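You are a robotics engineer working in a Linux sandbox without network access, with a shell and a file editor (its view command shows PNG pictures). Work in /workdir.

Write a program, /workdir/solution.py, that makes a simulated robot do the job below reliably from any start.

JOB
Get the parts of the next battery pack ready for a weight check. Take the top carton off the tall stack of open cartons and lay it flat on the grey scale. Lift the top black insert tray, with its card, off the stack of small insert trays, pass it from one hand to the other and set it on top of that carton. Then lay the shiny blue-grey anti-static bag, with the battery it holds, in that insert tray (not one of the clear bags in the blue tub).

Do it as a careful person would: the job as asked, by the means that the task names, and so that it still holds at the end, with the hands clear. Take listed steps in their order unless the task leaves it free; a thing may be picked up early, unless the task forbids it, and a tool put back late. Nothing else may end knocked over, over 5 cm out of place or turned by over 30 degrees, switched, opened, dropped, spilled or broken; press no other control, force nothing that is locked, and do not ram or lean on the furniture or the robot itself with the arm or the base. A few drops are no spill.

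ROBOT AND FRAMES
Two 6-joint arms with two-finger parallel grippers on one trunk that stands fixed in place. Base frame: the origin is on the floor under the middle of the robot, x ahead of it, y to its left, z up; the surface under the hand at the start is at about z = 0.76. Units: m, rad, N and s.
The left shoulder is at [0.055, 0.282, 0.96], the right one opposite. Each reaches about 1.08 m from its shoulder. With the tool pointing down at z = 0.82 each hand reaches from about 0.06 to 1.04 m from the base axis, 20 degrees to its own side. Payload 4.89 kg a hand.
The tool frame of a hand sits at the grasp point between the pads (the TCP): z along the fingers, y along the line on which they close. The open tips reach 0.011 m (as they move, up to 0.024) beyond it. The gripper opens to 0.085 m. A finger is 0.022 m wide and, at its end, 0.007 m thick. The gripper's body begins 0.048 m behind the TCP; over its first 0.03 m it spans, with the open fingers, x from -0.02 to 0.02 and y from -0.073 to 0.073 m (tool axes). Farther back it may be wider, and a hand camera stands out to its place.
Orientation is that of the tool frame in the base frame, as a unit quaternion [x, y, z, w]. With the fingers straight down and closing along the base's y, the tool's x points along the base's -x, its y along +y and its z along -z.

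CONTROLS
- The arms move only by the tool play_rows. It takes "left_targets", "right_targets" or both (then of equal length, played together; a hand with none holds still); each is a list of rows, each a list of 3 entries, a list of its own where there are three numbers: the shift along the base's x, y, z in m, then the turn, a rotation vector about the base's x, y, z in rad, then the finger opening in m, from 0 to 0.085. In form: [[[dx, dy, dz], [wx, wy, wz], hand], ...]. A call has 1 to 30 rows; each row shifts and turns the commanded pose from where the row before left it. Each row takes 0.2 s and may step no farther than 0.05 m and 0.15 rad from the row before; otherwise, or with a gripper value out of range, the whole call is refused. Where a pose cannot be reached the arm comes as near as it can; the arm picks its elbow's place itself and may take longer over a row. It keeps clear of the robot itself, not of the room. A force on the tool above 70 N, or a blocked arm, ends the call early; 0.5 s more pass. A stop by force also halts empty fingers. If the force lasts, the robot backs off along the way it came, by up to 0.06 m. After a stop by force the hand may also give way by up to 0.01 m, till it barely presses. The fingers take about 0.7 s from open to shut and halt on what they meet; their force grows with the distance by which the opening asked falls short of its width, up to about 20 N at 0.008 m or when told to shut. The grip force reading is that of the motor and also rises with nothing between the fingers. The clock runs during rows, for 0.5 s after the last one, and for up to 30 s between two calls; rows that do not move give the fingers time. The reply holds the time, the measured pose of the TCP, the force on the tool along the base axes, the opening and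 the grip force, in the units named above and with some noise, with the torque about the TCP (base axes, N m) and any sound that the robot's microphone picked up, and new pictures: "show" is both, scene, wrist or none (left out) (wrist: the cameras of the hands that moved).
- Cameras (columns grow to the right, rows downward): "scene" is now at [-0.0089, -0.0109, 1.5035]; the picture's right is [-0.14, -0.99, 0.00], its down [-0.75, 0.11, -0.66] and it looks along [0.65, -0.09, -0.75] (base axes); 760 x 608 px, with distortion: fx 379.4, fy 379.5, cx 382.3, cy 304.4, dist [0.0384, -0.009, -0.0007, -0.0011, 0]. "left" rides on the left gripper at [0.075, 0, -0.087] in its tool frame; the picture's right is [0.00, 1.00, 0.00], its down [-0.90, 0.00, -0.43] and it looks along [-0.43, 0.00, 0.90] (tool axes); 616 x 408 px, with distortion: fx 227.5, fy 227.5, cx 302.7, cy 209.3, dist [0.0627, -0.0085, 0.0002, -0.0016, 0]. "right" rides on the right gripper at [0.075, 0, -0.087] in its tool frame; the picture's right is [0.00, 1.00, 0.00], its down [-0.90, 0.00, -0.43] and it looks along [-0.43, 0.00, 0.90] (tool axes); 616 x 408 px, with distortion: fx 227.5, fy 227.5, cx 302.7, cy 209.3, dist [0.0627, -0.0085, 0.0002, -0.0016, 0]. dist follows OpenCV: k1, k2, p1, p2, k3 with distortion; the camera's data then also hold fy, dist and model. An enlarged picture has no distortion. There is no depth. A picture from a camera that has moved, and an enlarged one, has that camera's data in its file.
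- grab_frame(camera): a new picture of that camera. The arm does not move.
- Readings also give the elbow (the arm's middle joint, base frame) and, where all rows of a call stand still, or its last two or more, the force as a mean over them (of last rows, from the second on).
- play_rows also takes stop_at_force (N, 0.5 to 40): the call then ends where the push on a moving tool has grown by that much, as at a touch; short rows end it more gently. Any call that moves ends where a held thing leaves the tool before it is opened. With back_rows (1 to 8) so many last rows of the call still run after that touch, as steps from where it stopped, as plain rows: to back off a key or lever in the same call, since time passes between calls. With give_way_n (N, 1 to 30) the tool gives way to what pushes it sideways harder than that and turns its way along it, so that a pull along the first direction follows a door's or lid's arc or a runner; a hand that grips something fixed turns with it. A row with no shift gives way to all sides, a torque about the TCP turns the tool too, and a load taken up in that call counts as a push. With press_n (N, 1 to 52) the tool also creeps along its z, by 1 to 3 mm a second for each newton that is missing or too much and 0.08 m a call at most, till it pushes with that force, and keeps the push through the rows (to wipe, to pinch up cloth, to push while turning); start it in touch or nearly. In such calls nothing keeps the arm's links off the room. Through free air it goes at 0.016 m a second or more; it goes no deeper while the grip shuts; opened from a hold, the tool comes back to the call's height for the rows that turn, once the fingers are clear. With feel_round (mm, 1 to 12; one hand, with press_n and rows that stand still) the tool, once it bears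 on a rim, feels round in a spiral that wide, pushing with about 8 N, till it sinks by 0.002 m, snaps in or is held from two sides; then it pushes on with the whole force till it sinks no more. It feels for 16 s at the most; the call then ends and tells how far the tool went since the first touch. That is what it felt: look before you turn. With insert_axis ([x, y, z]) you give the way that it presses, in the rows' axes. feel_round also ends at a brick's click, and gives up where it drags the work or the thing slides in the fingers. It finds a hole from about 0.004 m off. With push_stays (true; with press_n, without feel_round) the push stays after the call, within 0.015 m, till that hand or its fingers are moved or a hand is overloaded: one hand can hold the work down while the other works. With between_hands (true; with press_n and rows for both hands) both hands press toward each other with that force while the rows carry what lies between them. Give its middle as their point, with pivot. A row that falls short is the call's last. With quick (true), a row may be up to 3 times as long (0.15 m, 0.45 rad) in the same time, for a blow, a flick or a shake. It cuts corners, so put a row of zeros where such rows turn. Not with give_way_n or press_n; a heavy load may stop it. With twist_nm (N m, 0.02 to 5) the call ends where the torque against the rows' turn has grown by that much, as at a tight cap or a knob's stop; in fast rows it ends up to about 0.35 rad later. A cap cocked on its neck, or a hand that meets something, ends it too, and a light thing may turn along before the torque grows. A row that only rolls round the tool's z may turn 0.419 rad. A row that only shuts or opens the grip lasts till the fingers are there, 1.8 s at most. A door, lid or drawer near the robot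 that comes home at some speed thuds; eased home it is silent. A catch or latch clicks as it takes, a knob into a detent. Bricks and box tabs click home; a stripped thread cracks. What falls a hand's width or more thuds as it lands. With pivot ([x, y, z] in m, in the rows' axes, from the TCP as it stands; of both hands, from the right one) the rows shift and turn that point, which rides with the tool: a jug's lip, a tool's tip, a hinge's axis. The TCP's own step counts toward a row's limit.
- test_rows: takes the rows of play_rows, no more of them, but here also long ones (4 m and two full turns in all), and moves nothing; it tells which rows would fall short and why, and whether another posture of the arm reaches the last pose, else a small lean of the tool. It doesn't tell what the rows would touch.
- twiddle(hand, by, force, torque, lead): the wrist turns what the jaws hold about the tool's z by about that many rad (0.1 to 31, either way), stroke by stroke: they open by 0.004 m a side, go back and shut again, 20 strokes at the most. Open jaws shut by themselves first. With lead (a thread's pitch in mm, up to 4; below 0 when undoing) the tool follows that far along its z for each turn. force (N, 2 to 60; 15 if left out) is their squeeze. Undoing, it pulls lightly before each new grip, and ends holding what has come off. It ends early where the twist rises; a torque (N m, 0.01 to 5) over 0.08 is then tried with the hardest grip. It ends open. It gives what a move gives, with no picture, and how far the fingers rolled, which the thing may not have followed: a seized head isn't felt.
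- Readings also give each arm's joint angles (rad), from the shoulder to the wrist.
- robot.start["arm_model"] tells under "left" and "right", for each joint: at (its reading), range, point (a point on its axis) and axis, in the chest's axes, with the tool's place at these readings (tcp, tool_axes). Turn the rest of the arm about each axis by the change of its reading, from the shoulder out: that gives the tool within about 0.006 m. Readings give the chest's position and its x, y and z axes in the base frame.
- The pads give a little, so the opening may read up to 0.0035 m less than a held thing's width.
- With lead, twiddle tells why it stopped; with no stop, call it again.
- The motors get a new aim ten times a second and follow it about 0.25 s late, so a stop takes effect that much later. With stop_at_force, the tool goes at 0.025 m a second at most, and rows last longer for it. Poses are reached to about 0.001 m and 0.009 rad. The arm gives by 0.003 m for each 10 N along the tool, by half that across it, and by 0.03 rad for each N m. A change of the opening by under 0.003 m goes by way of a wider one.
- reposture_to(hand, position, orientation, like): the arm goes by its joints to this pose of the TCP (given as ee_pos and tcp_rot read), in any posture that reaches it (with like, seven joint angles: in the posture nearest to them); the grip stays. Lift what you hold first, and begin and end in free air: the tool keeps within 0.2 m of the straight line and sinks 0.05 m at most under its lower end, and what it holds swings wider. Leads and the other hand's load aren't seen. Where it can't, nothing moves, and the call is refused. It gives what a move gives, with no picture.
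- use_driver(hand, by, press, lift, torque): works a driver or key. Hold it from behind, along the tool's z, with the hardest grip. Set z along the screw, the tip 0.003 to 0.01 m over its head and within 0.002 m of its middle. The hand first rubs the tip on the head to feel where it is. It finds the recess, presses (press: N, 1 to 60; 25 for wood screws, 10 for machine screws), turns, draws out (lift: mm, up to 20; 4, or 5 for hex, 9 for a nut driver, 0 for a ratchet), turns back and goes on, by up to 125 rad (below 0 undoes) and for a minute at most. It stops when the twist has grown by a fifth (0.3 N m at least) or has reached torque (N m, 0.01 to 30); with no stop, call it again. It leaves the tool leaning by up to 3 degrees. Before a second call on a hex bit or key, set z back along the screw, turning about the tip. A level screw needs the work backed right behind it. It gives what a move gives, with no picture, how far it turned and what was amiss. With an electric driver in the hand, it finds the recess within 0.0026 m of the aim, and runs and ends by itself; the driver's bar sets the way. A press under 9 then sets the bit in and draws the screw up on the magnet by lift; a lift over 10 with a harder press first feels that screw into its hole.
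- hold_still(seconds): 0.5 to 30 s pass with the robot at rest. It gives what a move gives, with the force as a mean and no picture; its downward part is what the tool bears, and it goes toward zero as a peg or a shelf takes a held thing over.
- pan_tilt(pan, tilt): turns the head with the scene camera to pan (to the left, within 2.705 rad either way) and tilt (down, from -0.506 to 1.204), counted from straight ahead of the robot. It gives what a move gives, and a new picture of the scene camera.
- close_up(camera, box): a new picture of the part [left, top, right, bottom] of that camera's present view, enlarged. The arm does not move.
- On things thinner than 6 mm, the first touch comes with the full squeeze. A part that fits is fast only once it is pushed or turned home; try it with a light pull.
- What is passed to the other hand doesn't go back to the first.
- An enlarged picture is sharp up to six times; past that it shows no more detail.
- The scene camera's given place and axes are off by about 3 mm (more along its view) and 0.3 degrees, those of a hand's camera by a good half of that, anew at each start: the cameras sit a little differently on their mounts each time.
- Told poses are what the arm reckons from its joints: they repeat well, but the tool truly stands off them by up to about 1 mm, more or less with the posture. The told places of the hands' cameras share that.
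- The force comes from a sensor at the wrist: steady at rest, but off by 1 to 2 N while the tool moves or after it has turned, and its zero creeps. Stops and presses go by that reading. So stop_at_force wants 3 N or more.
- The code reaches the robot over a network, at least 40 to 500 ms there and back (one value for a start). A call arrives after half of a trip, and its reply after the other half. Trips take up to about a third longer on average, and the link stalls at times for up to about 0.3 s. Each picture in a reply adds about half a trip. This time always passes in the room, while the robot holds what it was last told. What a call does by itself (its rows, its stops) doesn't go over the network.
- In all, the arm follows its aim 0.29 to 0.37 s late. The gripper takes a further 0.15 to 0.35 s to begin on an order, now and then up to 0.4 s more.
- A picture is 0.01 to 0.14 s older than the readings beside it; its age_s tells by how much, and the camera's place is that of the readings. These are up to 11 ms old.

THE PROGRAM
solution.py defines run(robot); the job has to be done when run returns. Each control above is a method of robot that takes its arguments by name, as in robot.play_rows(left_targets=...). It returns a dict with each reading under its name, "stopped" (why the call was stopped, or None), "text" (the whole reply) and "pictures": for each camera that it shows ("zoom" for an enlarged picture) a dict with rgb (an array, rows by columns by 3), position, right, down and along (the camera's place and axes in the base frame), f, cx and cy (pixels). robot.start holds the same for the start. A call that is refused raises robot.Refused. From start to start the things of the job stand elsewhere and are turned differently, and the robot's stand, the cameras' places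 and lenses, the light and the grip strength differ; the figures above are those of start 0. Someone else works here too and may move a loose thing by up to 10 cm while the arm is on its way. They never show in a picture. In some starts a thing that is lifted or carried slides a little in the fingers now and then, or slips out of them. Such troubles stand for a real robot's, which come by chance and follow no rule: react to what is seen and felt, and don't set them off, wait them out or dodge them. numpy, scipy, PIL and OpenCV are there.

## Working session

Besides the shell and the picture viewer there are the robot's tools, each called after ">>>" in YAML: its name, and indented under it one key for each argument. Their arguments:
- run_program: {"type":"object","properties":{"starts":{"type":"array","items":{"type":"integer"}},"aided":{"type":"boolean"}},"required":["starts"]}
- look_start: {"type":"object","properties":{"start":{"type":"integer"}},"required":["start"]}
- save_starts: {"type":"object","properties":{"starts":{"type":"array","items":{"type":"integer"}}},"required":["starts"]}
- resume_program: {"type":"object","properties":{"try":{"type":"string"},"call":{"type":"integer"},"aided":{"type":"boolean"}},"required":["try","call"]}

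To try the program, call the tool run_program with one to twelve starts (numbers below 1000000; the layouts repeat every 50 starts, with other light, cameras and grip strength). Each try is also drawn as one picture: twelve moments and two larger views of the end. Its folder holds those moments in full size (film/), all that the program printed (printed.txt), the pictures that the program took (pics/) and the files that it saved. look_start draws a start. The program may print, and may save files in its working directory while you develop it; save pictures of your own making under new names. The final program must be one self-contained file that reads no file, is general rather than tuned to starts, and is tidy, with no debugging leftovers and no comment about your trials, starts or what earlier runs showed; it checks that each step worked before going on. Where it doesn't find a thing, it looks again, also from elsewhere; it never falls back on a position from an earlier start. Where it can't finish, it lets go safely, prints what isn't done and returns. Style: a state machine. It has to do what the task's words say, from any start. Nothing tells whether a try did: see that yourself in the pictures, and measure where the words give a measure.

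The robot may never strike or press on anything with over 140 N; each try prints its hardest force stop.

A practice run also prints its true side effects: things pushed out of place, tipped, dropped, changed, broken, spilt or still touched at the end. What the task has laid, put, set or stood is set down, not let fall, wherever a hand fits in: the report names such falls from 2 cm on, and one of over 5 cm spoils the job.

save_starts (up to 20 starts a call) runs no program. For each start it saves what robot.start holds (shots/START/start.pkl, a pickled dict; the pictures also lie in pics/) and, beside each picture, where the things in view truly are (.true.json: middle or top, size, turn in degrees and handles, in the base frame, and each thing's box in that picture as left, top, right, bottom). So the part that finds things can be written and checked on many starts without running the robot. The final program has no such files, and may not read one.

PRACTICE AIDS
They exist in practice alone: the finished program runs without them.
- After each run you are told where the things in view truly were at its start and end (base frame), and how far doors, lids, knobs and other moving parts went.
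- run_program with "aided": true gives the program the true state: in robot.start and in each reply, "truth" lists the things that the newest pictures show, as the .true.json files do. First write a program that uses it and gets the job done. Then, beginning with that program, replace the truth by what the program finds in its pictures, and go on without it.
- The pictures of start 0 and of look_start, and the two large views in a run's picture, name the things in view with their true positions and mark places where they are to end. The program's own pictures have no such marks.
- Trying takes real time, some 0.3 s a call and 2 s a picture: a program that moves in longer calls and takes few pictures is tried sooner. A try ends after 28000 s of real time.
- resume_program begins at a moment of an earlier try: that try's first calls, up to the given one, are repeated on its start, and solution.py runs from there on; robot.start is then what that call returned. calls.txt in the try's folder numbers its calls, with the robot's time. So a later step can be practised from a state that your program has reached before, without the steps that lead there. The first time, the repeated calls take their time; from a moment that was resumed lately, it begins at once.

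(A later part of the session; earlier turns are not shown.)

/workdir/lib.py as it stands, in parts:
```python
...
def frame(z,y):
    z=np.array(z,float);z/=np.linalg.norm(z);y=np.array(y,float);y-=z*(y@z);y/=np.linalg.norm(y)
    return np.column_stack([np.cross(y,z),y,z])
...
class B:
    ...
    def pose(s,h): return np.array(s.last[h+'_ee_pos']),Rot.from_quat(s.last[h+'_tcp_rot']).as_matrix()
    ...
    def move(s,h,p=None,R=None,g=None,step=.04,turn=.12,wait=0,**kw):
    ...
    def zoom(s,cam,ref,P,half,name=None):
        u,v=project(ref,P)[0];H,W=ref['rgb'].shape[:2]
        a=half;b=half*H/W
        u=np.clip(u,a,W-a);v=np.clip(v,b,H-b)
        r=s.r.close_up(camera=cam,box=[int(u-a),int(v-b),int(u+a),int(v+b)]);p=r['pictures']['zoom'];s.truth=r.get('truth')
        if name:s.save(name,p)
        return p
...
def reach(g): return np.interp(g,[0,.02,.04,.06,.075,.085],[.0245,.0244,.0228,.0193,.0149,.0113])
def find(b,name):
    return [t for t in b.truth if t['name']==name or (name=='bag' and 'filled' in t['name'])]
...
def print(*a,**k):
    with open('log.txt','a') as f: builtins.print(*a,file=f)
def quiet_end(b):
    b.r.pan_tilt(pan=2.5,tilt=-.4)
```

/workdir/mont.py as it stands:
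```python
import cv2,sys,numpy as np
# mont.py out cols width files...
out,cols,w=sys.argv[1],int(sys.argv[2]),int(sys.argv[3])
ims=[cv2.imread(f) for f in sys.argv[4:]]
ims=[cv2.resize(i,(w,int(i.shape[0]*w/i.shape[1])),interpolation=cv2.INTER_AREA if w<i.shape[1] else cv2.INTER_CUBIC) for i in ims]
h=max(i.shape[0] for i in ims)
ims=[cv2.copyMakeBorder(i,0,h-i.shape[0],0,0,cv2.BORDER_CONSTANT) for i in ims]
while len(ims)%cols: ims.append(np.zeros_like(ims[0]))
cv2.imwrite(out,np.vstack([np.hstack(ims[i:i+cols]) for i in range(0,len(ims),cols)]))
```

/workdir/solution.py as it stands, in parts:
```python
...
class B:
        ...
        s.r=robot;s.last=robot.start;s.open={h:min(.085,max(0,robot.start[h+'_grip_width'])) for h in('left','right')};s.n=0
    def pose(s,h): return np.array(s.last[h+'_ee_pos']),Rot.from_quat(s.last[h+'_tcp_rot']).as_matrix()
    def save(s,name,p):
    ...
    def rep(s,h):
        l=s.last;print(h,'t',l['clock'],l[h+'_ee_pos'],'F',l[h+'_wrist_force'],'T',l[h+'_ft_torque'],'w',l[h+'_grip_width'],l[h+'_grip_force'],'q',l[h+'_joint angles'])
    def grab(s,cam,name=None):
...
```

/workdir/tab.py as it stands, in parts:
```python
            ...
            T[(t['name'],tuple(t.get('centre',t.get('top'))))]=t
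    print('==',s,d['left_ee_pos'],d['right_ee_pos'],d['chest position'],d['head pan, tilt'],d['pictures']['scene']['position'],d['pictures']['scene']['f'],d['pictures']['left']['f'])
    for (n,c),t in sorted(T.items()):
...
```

View /workdir/v/m.png

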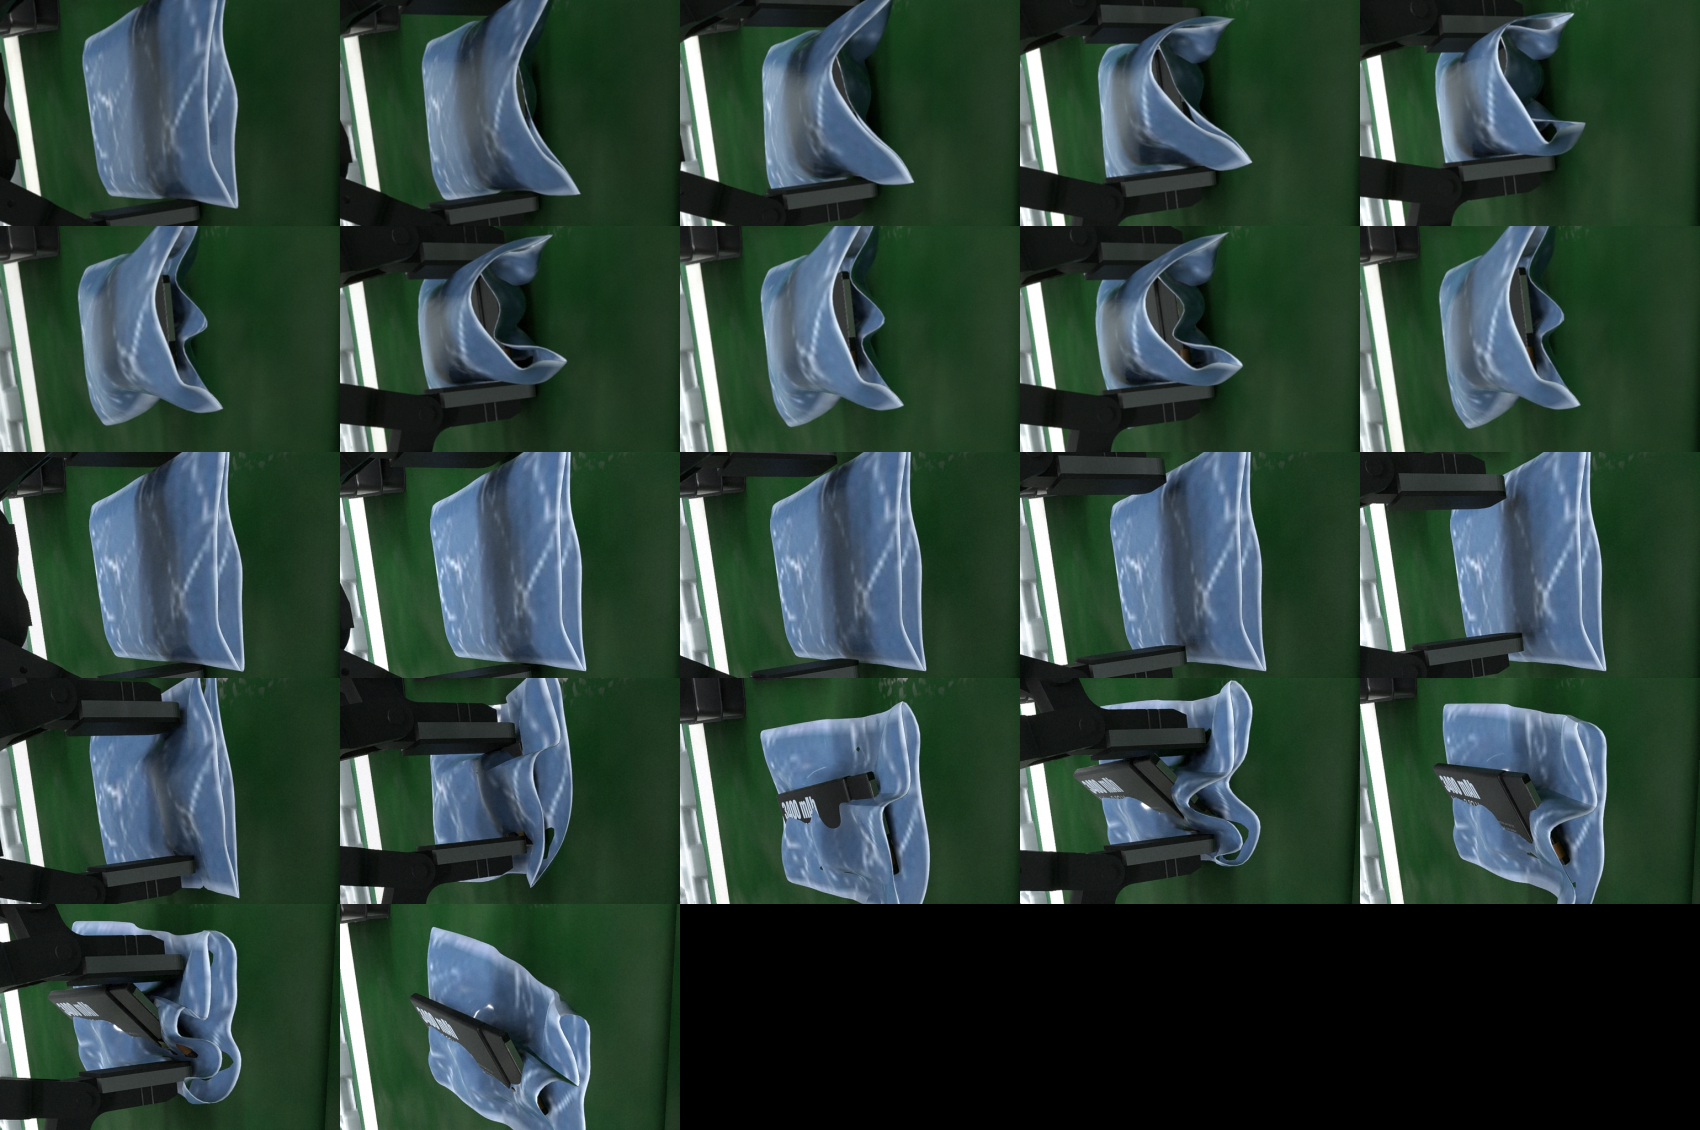

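```bash
cd /workdir && cat > e7.py <<'E'
B.rep=lambda s,h:None
def run(robot):
    b=B(robot)
    sc=robot.start['pictures']['scene'];b.truth=robot.start['truth']
    off={0.4627:-.022,0.4467:.009}[robot.start['left_ee_pos'][0]]
    def close(g1):
        gs=[g for g in(.074,.066,.056,.046) if g>g1+.003]+[g1];zp=b.pose('right')[0][2]
        for g in gs:
            z=.76+reach(max(g,.04))-.0015
            b.last=robot.play_rows(right_targets=[[[0,0,0],[0,0,0],g]]+[[[0,0,(z-zp)/2],[0,0,0],g]]*2);zp=z
        b.open['right']=g1
    def rep(n):
        b.zoom('scene',sc,C+[0,0,.79],45,n);t=find(b,'bag')[0]
        print(n,t['centre'],[c[2] for c in t['corners']],t['top_z'],b.last['right_grip_width'],b.last['right_grip_force'])
    head=np.radians(6);a=np.array([np.cos(head),np.sin(head),0]);n=np.array([-a[1],a[0],0]);R=frame([0,0,-1],n)
    b.move('left',[.3,.6,1.15])
    for k,g1 in enumerate([None,.055,.046,.040,.036,.030]):
        t=find(b,'bag')[0];c=np.array(t['corners']);C=c.mean(0)*[1,1,0]+a*(off if g1 else -.022)
        b.move('right',C+[0,0,.83],R,g=.085,wait=1)
        b.move('right',C+[0,0,.7725],R,step=.02)
        if g1 is None:
            close(.07);b.move('right',b.pose('right')[0]+n*.02,step=.007);C=C+n*.02
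        else:
            close(g1);p=b.pose('right')[0]
            b.move('right',p+[0,0,.03],step=.01)
            b.move('right',p+[-.1,0,.03],step=.035)
            b.move('right',p+[0,0,.03],step=.035,wait=8)
            rep('k%d_held'%k)
            b.move('right',p+[0,0,.002],step=.01)
        b.move('right',g=.085,wait=2)
        b.move('right',C+[0,0,.86],R)
        rep('k%d_rest'%k)
    b.move('right',[.6,-.3,1.1],frame([1,0,1],[0,1,0]))
    quiet_end(b)
E
cat lib.py e7.py > solution.py
```

```text
(no output)
```

>>> run_program:
  starts: [21,28]
  aided: true

```text
start 21: the program ran to its end; ended at 165 s after 83 calls; force stops 0; side effects: none; picture: runs/011_start21/film.png
truly, at the start (base frame, m): battery carton middle [0.76, 0.202, 0.954], turned -90.0 degrees; check scale middle [0.383, -0.404, 0.769], turned 105.0 degrees; insert tray middle [0.877, -0.207, 0.807], turned -94.0 degrees; front filled anti-static bag middle [0.716, -0.069, 0.764]; insert top [0.877, -0.205, 0.803], turned -94.0 degrees; check scale tare button middle [0.429, -0.338, 0.779], slid to -0.0 (shut 0.0, open 0.002); adhesive strip middle [0.741, -0.242, 0.762], its own corners [[0.713, -0.226, 0.762], [0.712, -0.256, 0.762], [0.768, -0.258, 0.762], [0.769, -0.228, 0.762]], 100% lying open; insert tray middle [0.753, -0.215, 0.767], turned -98.0 degrees; phone battery middle [0.762, -0.489, 0.821], turned 142.0 degrees; phone battery middle [0.79, -0.47, 0.825], turned -134.0 degrees; warranty card middle [0.756, -0.208, 0.763], its own corners [[0.783, -0.168, 0.763], [0.72, -0.176, 0.763], [0.73, -0.248, 0.763], [0.793, -0.239, 0.763]], 100% lying open; short battery middle [0.798, -0.454, 0.821], turned -126.0 degrees; phone battery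 middle [0.763, -0.49, 0.816], turned 145.0 degrees; short battery middle [0.801, -0.455, 0.816], turned -126.0 degrees; phone battery middle [0.763, -0.491, 0.812], turned 146.0 degrees; short battery middle [0.795, -0.453, 0.807], turned -120.0 degrees
truly, at the end (base frame, m): battery carton middle [0.76, 0.202, 0.954], turned -90.0 degrees; check scale middle [0.383, -0.404, 0.769], turned 105.0 degrees; insert tray middle [0.877, -0.207, 0.807], turned -94.0 degrees; front filled anti-static bag middle [0.713, -0.055, 0.771]; adhesive strip middle [0.741, -0.242, 0.762], its own corners [[0.713, -0.226, 0.762], [0.712, -0.256, 0.762], [0.768, -0.258, 0.762], [0.769, -0.228, 0.762]], 100% lying open; insert tray middle [0.753, -0.215, 0.767], turned -98.0 degrees; warranty card middle [0.756, -0.208, 0.763], its own corners [[0.783, -0.168, 0.763], [0.72, -0.176, 0.763], [0.73, -0.248, 0.763], [0.793, -0.239, 0.763]], 100% lying open; adhesive strip middle [0.762, -0.188, 0.762], its own corners [[0.732, -0.178, 0.762], [0.737, -0.208, 0.762], [0.792, -0.198, 0.762], [0.787, -0.169, 0.762]], 100% lying open; check scale tare button middle [0.429, -0.338, 0.779], slid to -0.0 (shut 0.0, open 0.002); short battery middle [0.798, -0.454, 0.821], turned -126.0 degrees; phone battery middle [0.722, -0.051, 0.767], turned -174.0 degrees; phone battery middle [0.79, -0.47, 0.825], turned -134.0 degrees; adhesive strip middle [0.868, -0.155, 0.803], its own corners [[0.84, -0.142, 0.803], [0.842, -0.172, 0.803], [0.897, -0.168, 0.803], [0.895, -0.138, 0.803]], 100% lying open; short battery middle [0.801, -0.455, 0.816], turned -126.0 degrees; short battery middle [0.795, -0.453, 0.807], turned -120.0 degrees; insert tray middle [0.876, -0.208, 0.794], turned -95.0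 degrees
truly, parts that move: check scale tare button slides from 0 (shut) to 2 (open) mm: -0 at the start, -0 to -0 on the way, -0 at the end; dust flap turns from 0 (shut) to 150 (open) degrees: 79 at the start, 79 to 79 on the way, 79 at the end; dust flap turns from 0 (shut) to 150 (open) degrees: 79.5 at the start, 79.5 to 79.5 on the way, 79.5 at the end; dust flap turns from 0 (shut) to 150 (open) degrees: 75.8 at the start, 75.8 to 75.8 on the way, 75.8 at the end; dust flap turns from 0 (shut) to 150 (open) degrees: 86 at the start, 86 to 86 on the way, 86 at the end; dust flap turns from 0 (shut) to 150 (open) degrees: 79 at the start, 79 to 79 on the way, 79 at the end

start 28: the program ran to its end; ended at 139 s after 83 calls; force stops 0; side effects: none; picture: runs/011_start28/film.png
truly, at the start (base frame, m): battery carton middle [0.76, 0.252, 0.954], turned -90.0 degrees; check scale middle [0.512, -0.237, 0.769], turned -21.0 degrees; insert tray middle [0.877, -0.157, 0.807], turned -94.0 degrees; front filled anti-static bag middle [0.716, -0.019, 0.764]; insert top [0.877, -0.155, 0.803], turned -94.0 degrees; check scale tare button middle [0.538, -0.314, 0.779], slid to -0.0 (shut 0.0, open 0.002); phone battery middle [0.762, -0.439, 0.821], turned 142.0 degrees; phone battery middle [0.79, -0.42, 0.825], turned -134.0 degrees; short battery middle [0.799, -0.404, 0.821], turned -126.0 degrees; phone battery middle [0.763, -0.44, 0.816], turned 145.0 degrees; phone battery middle [0.763, -0.441, 0.812], turned 146.0 degrees; short battery middle [0.801, -0.405, 0.816], turned -126.0 degrees; phone battery middle [0.76, -0.443, 0.807], turned 150.0 degrees; adhesive strip middle [0.741, -0.192, 0.762], its own corners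 [[0.714, -0.176, 0.762], [0.712, -0.206, 0.762], [0.768, -0.208, 0.762], [0.769, -0.178, 0.762]], 100% lying open; short battery middle [0.795, -0.403, 0.807], turned -120.0 degrees; short battery middle [0.803, -0.406, 0.812], turned -125.0 degrees
truly, at the end (base frame, m): battery carton middle [0.76, 0.252, 0.954], turned -90.0 degrees; check scale middle [0.512, -0.237, 0.769], turned -21.0 degrees; insert tray middle [0.877, -0.157, 0.807], turned -94.0 degrees; front filled anti-static bag middle [0.711, -0.003, 0.772]; insert top [0.877, -0.155, 0.803], turned -94.0 degrees; check scale tare button middle [0.538, -0.314, 0.779], slid to -0.0 (shut 0.0, open 0.002); adhesive strip middle [0.741, -0.192, 0.762], its own corners [[0.714, -0.176, 0.762], [0.712, -0.206, 0.762], [0.768, -0.208, 0.762], [0.769, -0.178, 0.762]], 100% lying open; insert tray middle [0.753, -0.165, 0.767], turned -98.0 degrees; warranty card middle [0.756, -0.158, 0.763], its own corners [[0.783, -0.118, 0.763], [0.72, -0.126, 0.763], [0.73, -0.198, 0.763], [0.793, -0.189, 0.763]], 100% lying open; short battery middle [0.799, -0.404, 0.821], turned -126.0 degrees; adhesive strip middle [0.762, -0.138, 0.762], its own corners [[0.732, -0.128, 0.762], [0.737, -0.158, 0.762], [0.792, -0.148, 0.762], [0.787, -0.119, 0.762]], 100% lying open; phone battery middle [0.79, -0.42, 0.825], turned -134.0 degrees; phone battery middle [0.762, -0.439, 0.821], turned 142.0 degrees; short battery middle [0.801, -0.405, 0.816], turned -126.0 degrees; short battery middle [0.795, -0.403, 0.807], turned -120.0 degrees; phone battery middle [0.763, -0.44, 0.816], turned 145.0 degrees
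truly, parts that move: check scale tare button slides from 0 (shut) to 2 (open) mm: -0 at the start, -0 to -0 on the way, -0 at the end; dust flap turns from 0 (shut) to 150 (open) degrees: 79 at the start, 79 to 79 on the way, 79 at the end; dust flap turns from 0 (shut) to 150 (open) degrees: 79.5 at the start, 79.5 to 79.5 on the way, 79.5 at the end; dust flap turns from 0 (shut) to 150 (open) degrees: 90.6 at the start, 90.6 to 90.6 on the way, 90.6 at the end; dust flap turns from 0 (shut) to 150 (open) degrees: 75.8 at the start, 75.8 to 75.8 on the way, 75.8 at the end; dust flap turns from 0 (shut) to 150 (open) degrees: 86 at the start, 86 to 86 on the way, 86 at the end; dust flap turns from 0 (shut) to 150 (open) degrees: 79 at the start, 79 to 79 on the way, 79 at the end
```

```bash
cd /workdir/runs; for s in 21 28; do cat 011_start$s/log.txt | cut -c1-150; done; python3 ../mont.py ../v/m.png 6 280 011_start28/k*.png
```

```text
k0_rest [0.715, -0.052, 0.765] [0.764, 0.763, 0.762, 0.761] 0.774 0.0848 0.0
STOP stopped in row 4 (right hand): the held thing left the tool; the commanded pose is now the measured one
k1_held [0.715, -0.053, 0.768] [0.766, 0.761, 0.766, 0.769] 0.783 0.0548 0.0
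k1_rest [0.715, -0.053, 0.768] [0.766, 0.761, 0.768, 0.77] 0.786 0.0848 0.0
k2_held [0.715, -0.053, 0.771] [0.766, 0.761, 0.773, 0.775] 0.796 0.0464 0.1
k2_rest [0.715, -0.053, 0.768] [0.765, 0.762, 0.77, 0.771] 0.789 0.0853 0.1
k3_held [0.716, -0.055, 0.788] [0.762, 0.76, 0.81, 0.808] 0.836 0.0392 0.9
k3_rest [0.713, -0.054, 0.77] [0.769, 0.761, 0.77, 0.769] 0.793 0.0853 0.1
k4_held [0.713, -0.054, 0.801] [0.796, 0.794, 0.802, 0.795] 0.826 0.0383 9.3
k4_rest [0.712, -0.055, 0.771] [0.767, 0.764, 0.771, 0.765] 0.793 0.0853 0.0
k5_held [0.712, -0.055, 0.801] [0.795, 0.794, 0.801, 0.794] 0.826 0.0367 31.6
k5_rest [0.713, -0.055, 0.771] [0.766, 0.764, 0.771, 0.766] 0.794 0.0853 0.0
k0_rest [0.714, -0.001, 0.765] [0.764, 0.763, 0.762, 0.762] 0.774 0.0852 0.1
STOP stopped in row 4 (right hand): the held thing left the tool; the commanded pose is now the measured one
k1_held [0.715, -0.001, 0.768] [0.767, 0.765, 0.764, 0.765] 0.78 0.0556 0.1
k1_rest [0.715, -0.001, 0.768] [0.768, 0.766, 0.766, 0.766] 0.782 0.0852 0.0
STOP stopped in row 4 (right hand): the held thing left the tool; the commanded pose is now the measured one
k2_held [0.707, -0.004, 0.771] [0.769, 0.769, 0.769, 0.771] 0.788 0.046 0.0
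k2_rest [0.708, -0.004, 0.77] [0.762, 0.774, 0.772, 0.773] 0.79 0.0852 0.1
STOP stopped in row 4 (right hand): the held thing left the tool; the commanded pose is now the measured one
k3_held [0.711, -0.003, 0.772] [0.779, 0.763, 0.772, 0.774] 0.791 0.04 0.0
k3_rest [0.71, -0.003, 0.77] [0.776, 0.765, 0.77, 0.769] 0.787 0.0852 0.2
k4_held [0.711, -0.004, 0.801] [0.809, 0.793, 0.804, 0.802] 0.822 0.0384 8.5
k4_rest [0.711, -0.004, 0.771] [0.777, 0.764, 0.773, 0.772] 0.79 0.0852 0.0
k5_held [0.712, -0.004, 0.802] [0.814, 0.795, 0.801, 0.802] 0.822 0.0372 20.9
k5_rest [0.711, -0.003, 0.772] [0.781, 0.765, 0.772, 0.772] 0.791 0.0852 0.0
```

View /workdir/v/m.png

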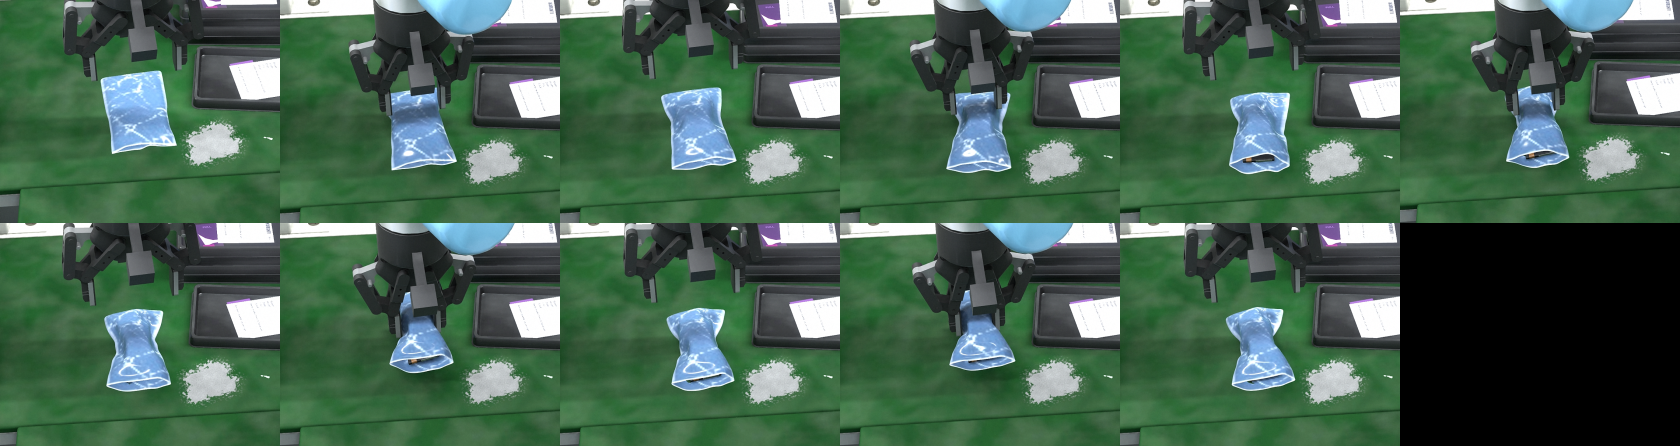

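```bash
mkdir -p /workdir/src && cd /workdir/src && cat > a_head.py <<'E'
"""Gets the parts of a battery pack ready for a weight check.

The left hand takes the top carton by its overhanging end and lays it on the
scale. The right hand pinches the rim of the top insert tray and passes it to
the left hand, which sets it on the carton. The bag is then clamped across its
battery and laid in that tray. Every state checks its own result and names the
state that follows.
"""
import cv2
import numpy as np
from scipy.spatial.transform import Rotation

HANDS = ("left", "right")
UP = np.array([0.0, 0.0, 1.0])
BENCH = 0.76
WIDE = 0.085

# Length, width and height of the things (m).
CARTON = (0.198, 0.109, 0.0204)
SCALE = (0.160, 0.170, 0.018)
TRAY = (0.187, 0.100, 0.0135)
CARD = (0.072, 0.064)
BAG = (0.125, 0.075, 0.004)

TARE_BUTTON = np.array([0.052, -0.062, 0.0])   # in the scale's frame
TRAY_RIM = 0.0455                              # from the tray's middle to that of a long rim
TRAY_DEPTH = 0.011                             # from the rim down to the tray's floor
HAND_CAMERA = np.array([0.075, 0.0, -0.087])   # in the tool's frame


# ------------------------------------------------------------------ geometry

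def wrap(angle):
    return (angle + np.pi) % (2 * np.pi) - np.pi


def heading(angle):
    return np.array([np.cos(angle), np.sin(angle), 0.0])


def turn(rotvec):
    return Rotation.from_rotvec(rotvec).as_matrix()


class Pose:
    """A place and three axes. A thing's pose is the middle of its top face, x along its length."""

    def __init__(self, p, R=None):
        self.p = np.array(p, float)
        self.R = np.eye(3) if R is None else np.array(R, float)

    @staticmethod
    def flat(x, y, z, yaw):
        return Pose([x, y, z], turn(yaw * UP))

    @property
    def yaw(self):
        return float(np.arctan2(self.R[1, 0], self.R[0, 0]))

    @property
    def tilt(self):
        return float(np.arccos(np.clip(self.R[2, 2], -1, 1)))

    def at(self, local):
        return np.asarray(local, float) @ self.R.T + self.p

    def local(self, points):
        return (np.asarray(points, float) - self.p) @ self.R

    def shifted(self, by):
        return Pose(self.p + by, self.R)

    def at_height(self, z):
        return Pose([self.p[0], self.p[1], z], self.R)

    def turned(self, rotvec, about=None):
        about = self.p if about is None else about
        R = turn(rotvec)
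        return Pose(about + R @ (self.p - about), R @ self.R)

    def inverse(self):
        return Pose(-self.p @ self.R, self.R.T)

    def __mul__(self, other):
        return Pose(self.at(other.p), self.R @ other.R)

    def step_to(self, other):
        return other.p - self.p, Rotation.from_matrix(other.R @ self.R.T).as_rotvec()

    def apart(self, other):
        return float(np.linalg.norm((self.p - other.p)[:2]))


def tool(p, fingers, closing):
    """The tool's pose with its fingers and its line of closing along the given directions."""
    z = np.asarray(fingers, float) / np.linalg.norm(fingers)
    y = closing - z * (closing @ z)
    y = y / np.linalg.norm(y)
    return Pose(p, np.column_stack([np.cross(y, z), y, z]))


def tip_reach(opening):
    """How far the fingertips stand beyond the TCP."""
    return float(np.interp(opening, [0.0, 0.02, 0.04, 0.06, 0.075, WIDE],
                           [0.0245, 0.0244, 0.0228, 0.0193, 0.0149, 0.0113]))


def box_distance(points, length, width, radius=0.0):
    """Signed distance of points from a rounded rectangle about the origin."""
    d = np.abs(np.asarray(points)[..., :2]) - [length / 2 - radius, width / 2 - radius]
    return np.linalg.norm(np.maximum(d, 0), axis=-1) + np.minimum(d.max(axis=-1), 0) - radius


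def between(start, goal, count):
    shift, rotvec = start.step_to(goal)
    return [Pose(start.p + s * shift, turn(s * rotvec) @ start.R) for s in np.linspace(0, 1, count + 1)[1:]]


E
cat > b_arm.py <<'E'
# ---------------------------------------------------------------------- arms

class Setback(Exception):
    """A step did not work and has to be tried anew."""


class Dropped(Setback):
    """What a hand held has left its fingers."""


class Arm:
    """Inverse kinematics of one arm, with the lengths taken from the robot's own model."""

    def __init__(self, hand, model, chest):
        points, axis = np.array(model["point"]), np.array(model["axis"][1])
        links = np.diff(points[[0, 3, 4, 5, 6]], axis=0)
        sideways = links @ axis
        self.side = 1 if hand == "left" else -1
        self.base = chest + points[0]
        self.offset = sideways.sum()
        self.upper, self.fore, _, self.wrist = np.linalg.norm(links - np.outer(sideways, axis), axis=1)
        self.wrist = float(abs(links[3] @ model["axis"][5]))
        self.tool = float(abs((np.array(model["tcp"]) - points[5]) @ model["axis"][6]))
        self.limits = np.array(model["range"])

    def outward(self, point):
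        d = point - self.base
        return heading(np.arctan2(d[1], d[0]))

    def solve(self, pose, flip=1, spare=0.008):
        """Joint angles and the places of the wrist's two ends, or None out of reach.

        With flip -1 the wrist is turned over, which keeps it above a hand that points outward.
        """
        z = pose.R[:, 2]
        centre = pose.p - self.tool * z
        w = centre - self.base
        if np.hypot(w[0], w[1]) < abs(self.offset) + 0.03:
            return None
        radial = np.sqrt(w[0] ** 2 + w[1] ** 2 - self.offset ** 2)
        pan = np.arctan2(w[1], w[0]) - np.arctan2(self.offset, radial)
        out, across = heading(pan), heading(pan + np.pi / 2)
        pitch = np.arctan2(-flip * z @ out, -flip * z[2])
        link = np.cos(pitch) * out - np.sin(pitch) * UP
        r, v = radial - self.wrist * np.cos(pitch), w[2] + self.wrist * np.sin(pitch)
        if not 0.15 < np.hypot(r, v) < self.upper + self.fore - spare:
            return None
        elbow = np.arccos((r * r + v * v - self.upper ** 2 - self.fore ** 2) / (2 * self.upper * self.fore))
        lift = np.arctan2(r, v) - np.arctan2(self.fore * np.sin(elbow), self.upper + self.fore * np.cos(elbow))
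        joints = np.array([
            -self.side * pan, lift, 0.0, elbow, wrap(lift + elbow - pitch - 1.8) + 1.8,
            np.arctan2(flip * np.hypot(z @ out, z[2]), -self.side * z @ across),
            -self.side * np.arctan2(np.cross(-link, pose.R[:, 0]) @ z, -link @ pose.R[:, 0])])
        room = np.delete(np.minimum(joints - self.limits[:, 0], self.limits[:, 1] - joints), 2)
        if room.min() < 0.06:
            return None
        return joints, np.array([centre, centre - self.wrist * link - self.offset * across])

    def follows(self, poses, flip=1, spare=0.008):
        """Whether the arm goes through the poses in one posture."""
        before = None
        for pose in poses[:1] + [q for a, b in zip(poses, poses[1:]) for q in between(a, b, 6)]:
            solved = self.solve(pose, flip, spare)
            if solved is None or (before is not None and np.abs(solved[0] - before).max() > 1.2):
                return False
            before = solved[0]
        return True


class Body:
    """Moves the hands to poses and keeps track of what they were last told."""

    def __init__(self, robot):
        self.robot = robot
        self.reading = robot.start
        chest = np.array(robot.start["chest position"])
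        self.arm = {h: Arm(h, robot.start["arm_model"][h], chest) for h in HANDS}
        self.pose = {h: self.measured(h) for h in HANDS}
        self.opening = {h: float(np.clip(self.width(h), 0, WIDE)) for h in HANDS}

    def measured(self, hand):
        return Pose(self.reading[hand + "_ee_pos"], Rotation.from_quat(self.reading[hand + "_tcp_rot"]).as_matrix())

    def width(self, hand):
        return self.reading[hand + "_grip_width"]

    def squeeze(self, hand):
        return self.reading[hand + "_grip_force"]

    def flip(self, hand):
        return 1 if self.reading[hand + "_joint angles"][5] > 0 else -1

    def play(self, hand, steps, **options):
        """Plays (pose, opening) steps, one a row; gives the reason for a stop, if there was one."""
        for first in range(0, len(steps), 30):
            rows = []
            for pose, opening in steps[first:first + 30]:
                shift, rotvec = self.pose[hand].step_to(pose)
                rows.append([shift.tolist(), rotvec.tolist(), float(opening)])
                self.pose[hand], self.opening[hand] = pose, opening
            self.reading = self.robot.play_rows(**{hand + "_targets": rows}, **options)
            stopped = self.reading["stopped"]
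            shift, rotvec = self.pose[hand].step_to(self.measured(hand))
            if not stopped and (np.linalg.norm(shift) > 0.015 or np.linalg.norm(rotvec) > 0.1):
                stopped = "the hand fell short of its pose"
            if stopped:
                self.reading = self.robot.hold_still(seconds=0.5)
                self.pose = {h: self.measured(h) for h in HANDS}
                return stopped
        return None

    def move(self, hand, *goals, opening=None, step=0.04, wait=0):
        """Goes through the goals on straight lines, easing in and out of each."""
        opening = self.opening[hand] if opening is None else opening
        poses, start = [], self.pose[hand]
        for goal in goals:
            shift, rotvec = start.step_to(goal)
            size = max(np.linalg.norm(shift) / step, np.linalg.norm(rotvec) / min(0.14, 5 * step))
            if size > 1e-3:
                count = int(np.ceil(size)) + (2 if size > 1 else 0)
                speeds = np.minimum(1.0, np.minimum(np.arange(1, count + 1), np.arange(count, 0, -1)) / 3)
                for s in np.cumsum(speeds) / speeds.sum():
                    poses.append(Pose(start.p + s * shift, turn(s * rotvec) @ start.R))
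            start = goal
        poses += [start] * wait
        stopped = self.play(hand, [(pose, opening) for pose in poses])
        if stopped:
            raise (Dropped if "left the tool" in stopped else Setback)(stopped)

    def grip(self, hand, opening):
        self.move(hand, opening=opening, wait=3)
        return self.width(hand)

    def touch_down(self, hand, depth):
        """Lowers the hand till it touches; gives the fingertips' height there, or None."""
        poses = between(self.pose[hand], self.pose[hand].shifted(-depth * UP), min(30, int(depth / 0.0008)))
        stopped = self.play(hand, [(pose, self.opening[hand]) for pose in poses], stop_at_force=3)
        return self.pose[hand].at([0, 0, tip_reach(self.opening[hand])])[2] if stopped else None

    def travel(self, hand, goal, flip=1, opening=None, clear=1.02):
        """Takes an empty hand to the goal by way of a clear height, in the given posture."""
        arm, start = self.arm[hand], self.pose[hand]
        if arm.solve(goal, flip) is None:
            raise Setback("a pose is out of the %s hand's reach" % hand)
        way = [self.raised(hand, start, clear, self.flip(hand)), self.raised(hand, goal, clear, flip), goal]
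        if flip == self.flip(hand) and arm.follows(way, flip, spare=0.002):
            self.move(hand, *way, opening=opening, step=0.045)
            return
        self.move(hand, way[0], opening=opening)
        self.reading = self.robot.reposture_to(
            hand=hand, position=way[1].p.tolist(), orientation=Rotation.from_matrix(way[1].R).as_quat().tolist(),
            like=arm.solve(way[1], flip)[0].tolist())
        self.reading = self.robot.hold_still(seconds=0.5)
        self.pose[hand] = self.measured(hand)
        if self.pose[hand].apart(way[1]) > 0.02:
            raise Setback("the %s arm did not change its posture" % hand)
        self.move(hand, goal, opening=opening, wait=1)

    def raised(self, hand, pose, height, flip):
        """The pose lifted to the height, or as near to it as the arm reaches."""
        for z in np.arange(height, pose.p[2], -0.02):
            if self.arm[hand].solve(pose.at_height(z), flip) is not None:
                return pose.at_height(z)
        return pose

    def park(self, hand):
        """Takes a hand to its own side, out of the head's view of the bench."""
        side = self.arm[hand].side
        place = tool([0.40, 0.58 * side, 1.10], -UP, heading(np.pi / 2))
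        if self.pose[hand].apart(place) > 0.02 or self.flip(hand) < 0:
            self.travel(hand, place, clear=1.10)


E
cat > d_plan.py <<'E'
# ------------------------------------------------------------------ planning

CARTON_BITE = 0.021      # how far the fingers reach over the carton's end
CARTON_SLOPE = 0.26      # the carton's slope as it first meets the scale
RIM_SPOT = 0.060         # from the middle of a long rim to where a hand pinches it


def carton_grip(carton):
    """The level hand that holds the carton's closed end by its thickness."""
    p = carton.at([CARTON_BITE - CARTON[0] / 2 - tip_reach(CARTON[2]), 0, -CARTON[2] / 2])
    return tool(p, carton.R[:, 0], -carton.R[:, 2])


def carton_seats(scale, finger_room):
    """Poses of the carton on the scale, one for each heading: clear of the button, as central as may be."""
    along, across = np.meshgrid(np.arange(-0.044, 0.021, 0.002), np.arange(-0.04, 0.041, 0.002))
    shifts = np.column_stack([along.ravel(), across.ravel(), np.zeros(along.size)])
    for skew in np.radians(np.arange(0, 360, 5)):
        R = turn(skew * UP)
        button = TARE_BUTTON @ R - shifts
        fits = box_distance(button - [0.018, 0, 0], CARTON[0] + 0.036, CARTON[1]) > 0.017
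        for side in (-0.012, 0.012) if finger_room else ():
            finger = (shifts + [0.021 - CARTON[0] / 2, side, 0]) @ R.T
            fits &= box_distance(finger, SCALE[0], SCALE[1], 0.016) > 0
        if fits.any():
            shift = min(shifts[fits], key=np.linalg.norm)
            yield scale * Pose(R @ shift + CARTON[2] * UP, R)


def sloped_on(scale, seat):
    """The carton with its held end raised, turned about the scale's far edge."""
    xs, ys = np.meshgrid(np.arange(0, CARTON[0] / 2 + 0.02, 0.002), np.linspace(-0.5, 0.5, 9) * CARTON[1])
    under = np.column_stack([xs.ravel(), ys.ravel(), np.zeros(xs.size)])
    borne = box_distance(scale.local(seat.at(under)), SCALE[0], SCALE[1], 0.016) < 0
    edge = seat.at([under[borne, 0].max(), 0, -CARTON[2]])
    return seat.turned(CARTON_SLOPE * seat.R[:, 1], edge).shifted(0.002 * UP)


def rim_grip(tray, along, side, lean=0.0, depth=TRAY_DEPTH - 0.0015):
    """The hand that pinches a long rim of the tray, with its camera toward the nearer end."""
    end = np.sign(along) * tray.R[:, 0]
    fingers = -np.cos(lean) * tray.R[:, 2] - np.sin(lean) * end
    tips = tray.at([along, side * TRAY_RIM, 0.011 * np.sin(lean) - depth])
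    return tool(tips - tip_reach(0.0) * fingers, fingers, np.cross(fingers, end))


def view_from_above(arm, thing, height, offset):
    """A pose that puts the hand's camera over a thing, offset along the thing's x; None out of reach."""
    upright = tool([0, 0, 0], -UP, -heading(thing.yaw + np.pi / 2))
    camera = thing.p + offset * heading(thing.yaw) + height * UP
    out = arm.outward(thing.p)
    for lean in np.arange(0, 0.61, 0.1):
        R = turn(lean * np.cross(out, UP)) @ upright.R
        pose = Pose(camera - 0.1 * lean * out - R @ HAND_CAMERA, R)
        if arm.solve(pose, spare=0.015) is not None:
            return pose
    return None


E
cat > proto.py <<'E'
import pickle, builtins
def log(*a):
    with open('log.txt','a') as f: builtins.print(*a,file=f)
class Spy:
    def __init__(s,r):
        s.r=r;s.start=r.start;s.Refused=r.Refused;s.n=0;s.T={};s.note(r.start);s.tag='';s.k=0
    def note(s,rep):
        new={}
        for t in rep.get('truth') or []:
            k={'battery carton':'carton','check scale':'scale','insert tray':'tray','front filled anti-static bag':'bag'}.get(t['name'])
            if k and k not in new:new[k]=t
        for k,t in new.items():
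            d=lambda t:(t['centre'],t.get('yaw'),t.get('tilt'))
            if k not in s.T or d(s.T[k])!=d(t):log('      ',k,*d(t))
            s.T[k]=t
    def __getattr__(s,name):
        def call(**kw):
            rep=getattr(s.r,name)(**kw);s.n+=1
            if name in('play_rows','reposture_to'):
                h=kw.get('hand') or ('left' if 'left_targets' in kw else 'right')
                log(s.n,rep['clock'],h[0],rep[h+'_ee_pos'],'F',rep[h+'_wrist_force'],'w',rep[h+'_grip_width'],rep[h+'_grip_force'],'STOP '+rep['stopped'] if rep['stopped'] else '')
            if name=='test_rows':log({k:v for k,v in rep.items() if k not in('pictures','truth')})
            s.note(rep)
            for c,p in (rep.get('pictures') or {}).items():
                q=dict(p);q['png']=cv2.imencode('.png',q.pop('rgb'))[1]
                s.k+=1
                pickle.dump(dict(pic=q,truth=rep.get('truth'),rep={k:v for k,v in rep.items() if k not in('pictures','truth','text')},cam=kw.get('camera',c)),open('%02d_%s_%s.pkl'%(s.k,s.tag,c),'wb'))
            return rep
        return call
    def pose(s,k):
        t=s.T[k]
        if k=='bag':
            c=np.array(t['corners']);e=max([c[0]-c[3]+c[1]-c[2],c[0]-c[1]+c[3]-c[2]],key=np.linalg.norm);e=e*np.sign(e[0])
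            return Pose.flat(*c.mean(0)[:2],.764,np.arctan2(e[1],e[0]))
        return Pose.flat(*t['centre'][:2],t['centre'][2]+t['size'][2]/2,np.radians(t['yaw']+(90 if k=='carton' else 0)))
def run(robot):
    r=Spy(robot);b=Body(r)
    def pic(cam,tag):
        r.tag=tag;return r.grab_frame(camera=cam)['pictures'][cam]
    def zoom(P,half,tag):
        r.tag=tag;d=P-sc['position'];z=d@sc['along'];u=sc['cx']+sc['f']*(d@sc['right'])/z;v=sc['cy']+sc['f']*(d@sc['down'])/z
        a=half*sc['f']/z;r.close_up(camera='scene',box=[int(u-a),int(v-.8*a),int(u+a),int(v+.8*a)])
    def stage(f):
        for i in range(3):
            try:log('==',f.__name__);f();return True
            except Setback as e:
                log('SETBACK',e);pic('scene','drop')
                if f.__name__=='carton' and r.T['carton']['centre'][2]<.9:return False
    def carton():
        c=r.pose('carton');g=carton_grip(c)
        look=g.turned(.5*c.R[:,1]).shifted(-.05*c.R[:,0]+.10*UP+.03*c.R[:,1])
        b.travel('left',look,flip=-1,opening=WIDE);pic('left','cartonlook')
        c=r.pose('carton');g=carton_grip(c).shifted(.001*UP)
        b.move('left',g.shifted(-.05*c.R[:,0]));pic('left','cartonside')
        b.grip('left',.045)
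        b.move('left',g,step=.015);b.grip('left',0);pic('left','cartongrip')
        held=g.inverse()*c
        b.move('left',g.shifted(.025*UP),step=.01)
        aside=g.shifted(.025*UP-.16*c.R[:,1]-.04*c.R[:,0])
        b.move('left',aside,step=.03);pic('left','cartonheld')
        for k in range(3):
            s=r.pose('scale');opts=[]
            for seat in carton_seats(s,True):
                low=sloped_on(s,seat)*held.inverse();sol=b.arm['left'].solve(low,-1,.02)
                if sol is None or sol[1][:,0].min()<.12 or sol[1][:,0].max()>c.p[0]-.19:continue
                if not b.arm['left'].follows([b.pose['left'],low.shifted(.06*UP),low,low.turned(.25*seat.R[:,1])],-1):continue
                opts.append((seat.apart(s)+.01*abs(wrap(seat.yaw+1.0))+.1*max(0,.25-sol[1][:,0].min()),seat,low))
            opts.sort(key=lambda o:o[0]);_,seat,low=opts[0]
            log('seat',np.degrees(seat.yaw).round(),s.local(seat.p).round(3),b.arm['left'].solve(low,-1)[1].round(2).tolist())
            sh,rv=b.pose['left'].step_to(low)
            r.test_rows(left_targets=[[sh.tolist(),rv.tolist(),0.],[[-.25,0,0],[0,0,0],0.]])
            b.move('left',low.shifted(.06*UP),step=.03);pic('left','scalehover')
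            if r.pose('scale').apart(s)<.003:break
        b.move('left',low,step=.012)
        pad=low.at([0,CARTON[2]/2,tip_reach(CARTON[2])])
        for w in(.04,.06,.075,.085):
            b.move('left',low.shifted(low.R[:,2]*.5*(tip_reach(.02)-tip_reach(w))),opening=w,wait=1)
        now=b.pose['left'];lip=now.at([0,WIDE/2,tip_reach(WIDE)-.015])
        end=now.turned(.23*seat.R[:,1],lip).shifted((s.p[2]-.003-lip[2])*UP)
        b.move('left',end,step=.008);pic('left','cartondown')
        back=end.shifted(-.035*seat.R[:,0])
        b.move('left',back,step=.012);b.move('left',back.shifted(.10*UP));pic('left','cartonlaid')
        b.move('left',tool([.48,.15,1.1],[.6,-.4,-.6],-UP))
        b.park('left');zoom(s.p,.2,'cartononscale')
    def tray():
        t=r.pose('tray')
        if np.sin(t.yaw)>0:t=t.turned(np.pi*UP)
        b.travel('right',view_from_above(b.arm['right'],t,.2,.05),opening=WIDE,clear=.97);pic('right','traylook')
        g=rim_grip(t,RIM_SPOT,-1)
        b.move('right',g.shifted(.04*UP),opening=.024);b.move('right',g.shifted(.006*UP),step=.012)
        log('touch',b.touch_down('right',.016))
        b.move('right',b.pose['right'].shifted(.0015*UP));b.grip('right',0);pic('right','traygrip')
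        g=b.pose['right'];held=g.inverse()*t
        b.move('right',g.at_height(.86),step=.01)
        s=r.pose('scale');H=max([Pose.flat(x,y,.825,-np.pi/2) for x in(.42,.55) for y in(-.25,-.02)],key=s.apart)
        b.move('right',(H*held.inverse()).at_height(.86),H*held.inverse(),step=.025);pic('right','trayheld')
        gl=rim_grip(H,-RIM_SPOT,-1)
        b.travel('left',gl.shifted([.03,.03,.07]),opening=WIDE);pic('left','traypass');zoom(H.p,.16,'traypass')
        b.move('left',gl.shifted([0,0,.03]));pic('left','traypass2');pic('right','trayheld2')
        dz=(r.pose('tray').p[2]-H.p[2])*2
        b.grip('left',.026)
        b.move('left',gl.shifted((dz-.001)*UP),step=.008);b.grip('left',0)
        b.grip('right',.026);b.move('right',b.pose['right'].shifted(.03*UP),step=.01);b.move('right',b.pose['right'].shifted([0,-.08,.05]));b.park('right')
        pic('left','trayleft');held=b.pose['left'].inverse()*r.pose('tray')
        for k in range(3):
            c=r.pose('carton');seat=c.shifted(TRAY[2]*UP);low=seat*held.inverse()
            b.move('left',b.pose['left'].at_height(.87),low.shifted(.06*UP+.085*c.R[:,1]-.03*c.R[:,0]),step=.025);pic('left','trayhover')
            if r.pose('carton').apart(c)<.003:break
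        b.move('left',low.shifted(.025*UP),low.shifted(.002*UP),step=.015);pic('left','traydown');b.grip('left',.022)
        b.move('left',low.shifted(.05*UP),step=.015);b.park('left');zoom(c.p,.2,'trayoncarton')
    def bag():
        t=r.pose('tray')
        if np.cos(t.yaw)>0:t=t.turned(np.pi*UP)
        b.travel('right',view_from_above(b.arm['right'],t,.2,.05),opening=WIDE,clear=.95);pic('right','traylaid')
        for k in range(3):
            g=r.pose('bag').turned(np.pi*UP)
            b.travel('right',view_from_above(b.arm['right'],g,.18,.05),opening=WIDE,clear=.93);pic('right','baglook')
            G=tool(g.at([.02,0,0]),-UP,-g.R[:,1]).at_height(.772)
            b.move('right',G.shifted(.025*UP));pic('right','bagnear')
            if r.pose('bag').apart(g)<.003:break
        b.move('right',G,step=.008)
        for w in(.074,.066,.056,.046,.032):
            P=G.at_height(BENCH+tip_reach(max(w,.04))-.0015)
            b.play('right',[(b.pose['right'],w)]+[(q,w) for q in between(b.pose['right'],P,2)])
        pic('right','baggrip')
        if b.width('right')<.035:b.grip('right',WIDE);raise Setback('bag not clamped')
        b.move('right',P.at_height(.86),step=.015)
        low=tool(t.at([.02,0,0]),-UP,-t.R[:,1]).shifted((.0228-TRAY_DEPTH+.003)*UP)
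        b.move('right',low.shifted(.07*UP-.08*t.R[:,0]),step=.025);pic('right','baghover')
        b.move('right',low.shifted(.03*UP),low,step=.015);b.grip('right',.06)
        b.move('right',low.shifted(.012*UP),step=.006);b.move('right',low.shifted(.05*UP),opening=.08,step=.01)
        b.move('right',view_from_above(b.arm['right'],t,.2,.05));pic('right','baglaid');b.park('right');zoom(t.p,.2,'done')
    b.park('left');b.park('right');r.tag='survey'
    sc=r.pan_tilt(pan=-.1,tilt=.85)['pictures']['scene']
    for k in('carton','scale','tray'):zoom(r.pose(k).p,.22,k)
    stage(carton) and stage(tray) and stage(bag)
    for h in HANDS:
        try:b.park(h);b.move(h,tool(b.pose[h].p+[0,0,.3],[1,0,.9],heading(np.pi/2)))
        except Exception as e:log(e)
    robot.pan_tilt(pan=2.5,tilt=-.4)
E
cat a_head.py b_arm.py d_plan.py proto.py > ../solution.py; cd .. && python3 -c "
import pickle,solution as S,numpy as np
d=pickle.load(open('shots/0/start.pkl','rb'))
class R: start=d
b=S.Body(R)
for h in S.HANDS: print({k:v for k,v in vars(b.arm[h]).items() if k!='limits'}, b.arm[h].solve(b.pose[h])[0].round(3), d[h+'_joint angles'])
"
```

```text
{'side': 1, 'base': array([0.0602, 0.4199, 0.96  ]), 'offset': np.float64(-0.13408217999999997), 'upper': np.float64(0.42496116901622105), 'fore': np.float64(0.39199255092860497), 'wrist': 0.09995567999999999, 'tool': 0.24212198000000004} [ 0.039 -0.114  0.     1.506  1.392  1.571  0.041] [0.038, -0.113, 0.0, 1.506, 1.391, 1.571, 0.04]
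{'side': -1, 'base': array([ 0.0602, -0.4201,  0.96  ]), 'offset': np.float64(0.13406813), 'upper': np.float64(0.42499346877295885), 'fore': np.float64(0.3919491417941641), 'wrist': 0.10008151999999997, 'tool': 0.24210508} [0.146 0.14  0.    1.461 1.602 1.571 0.146] [0.147, 0.141, 0.0, 1.459, 1.6, 1.571, 0.147]
```

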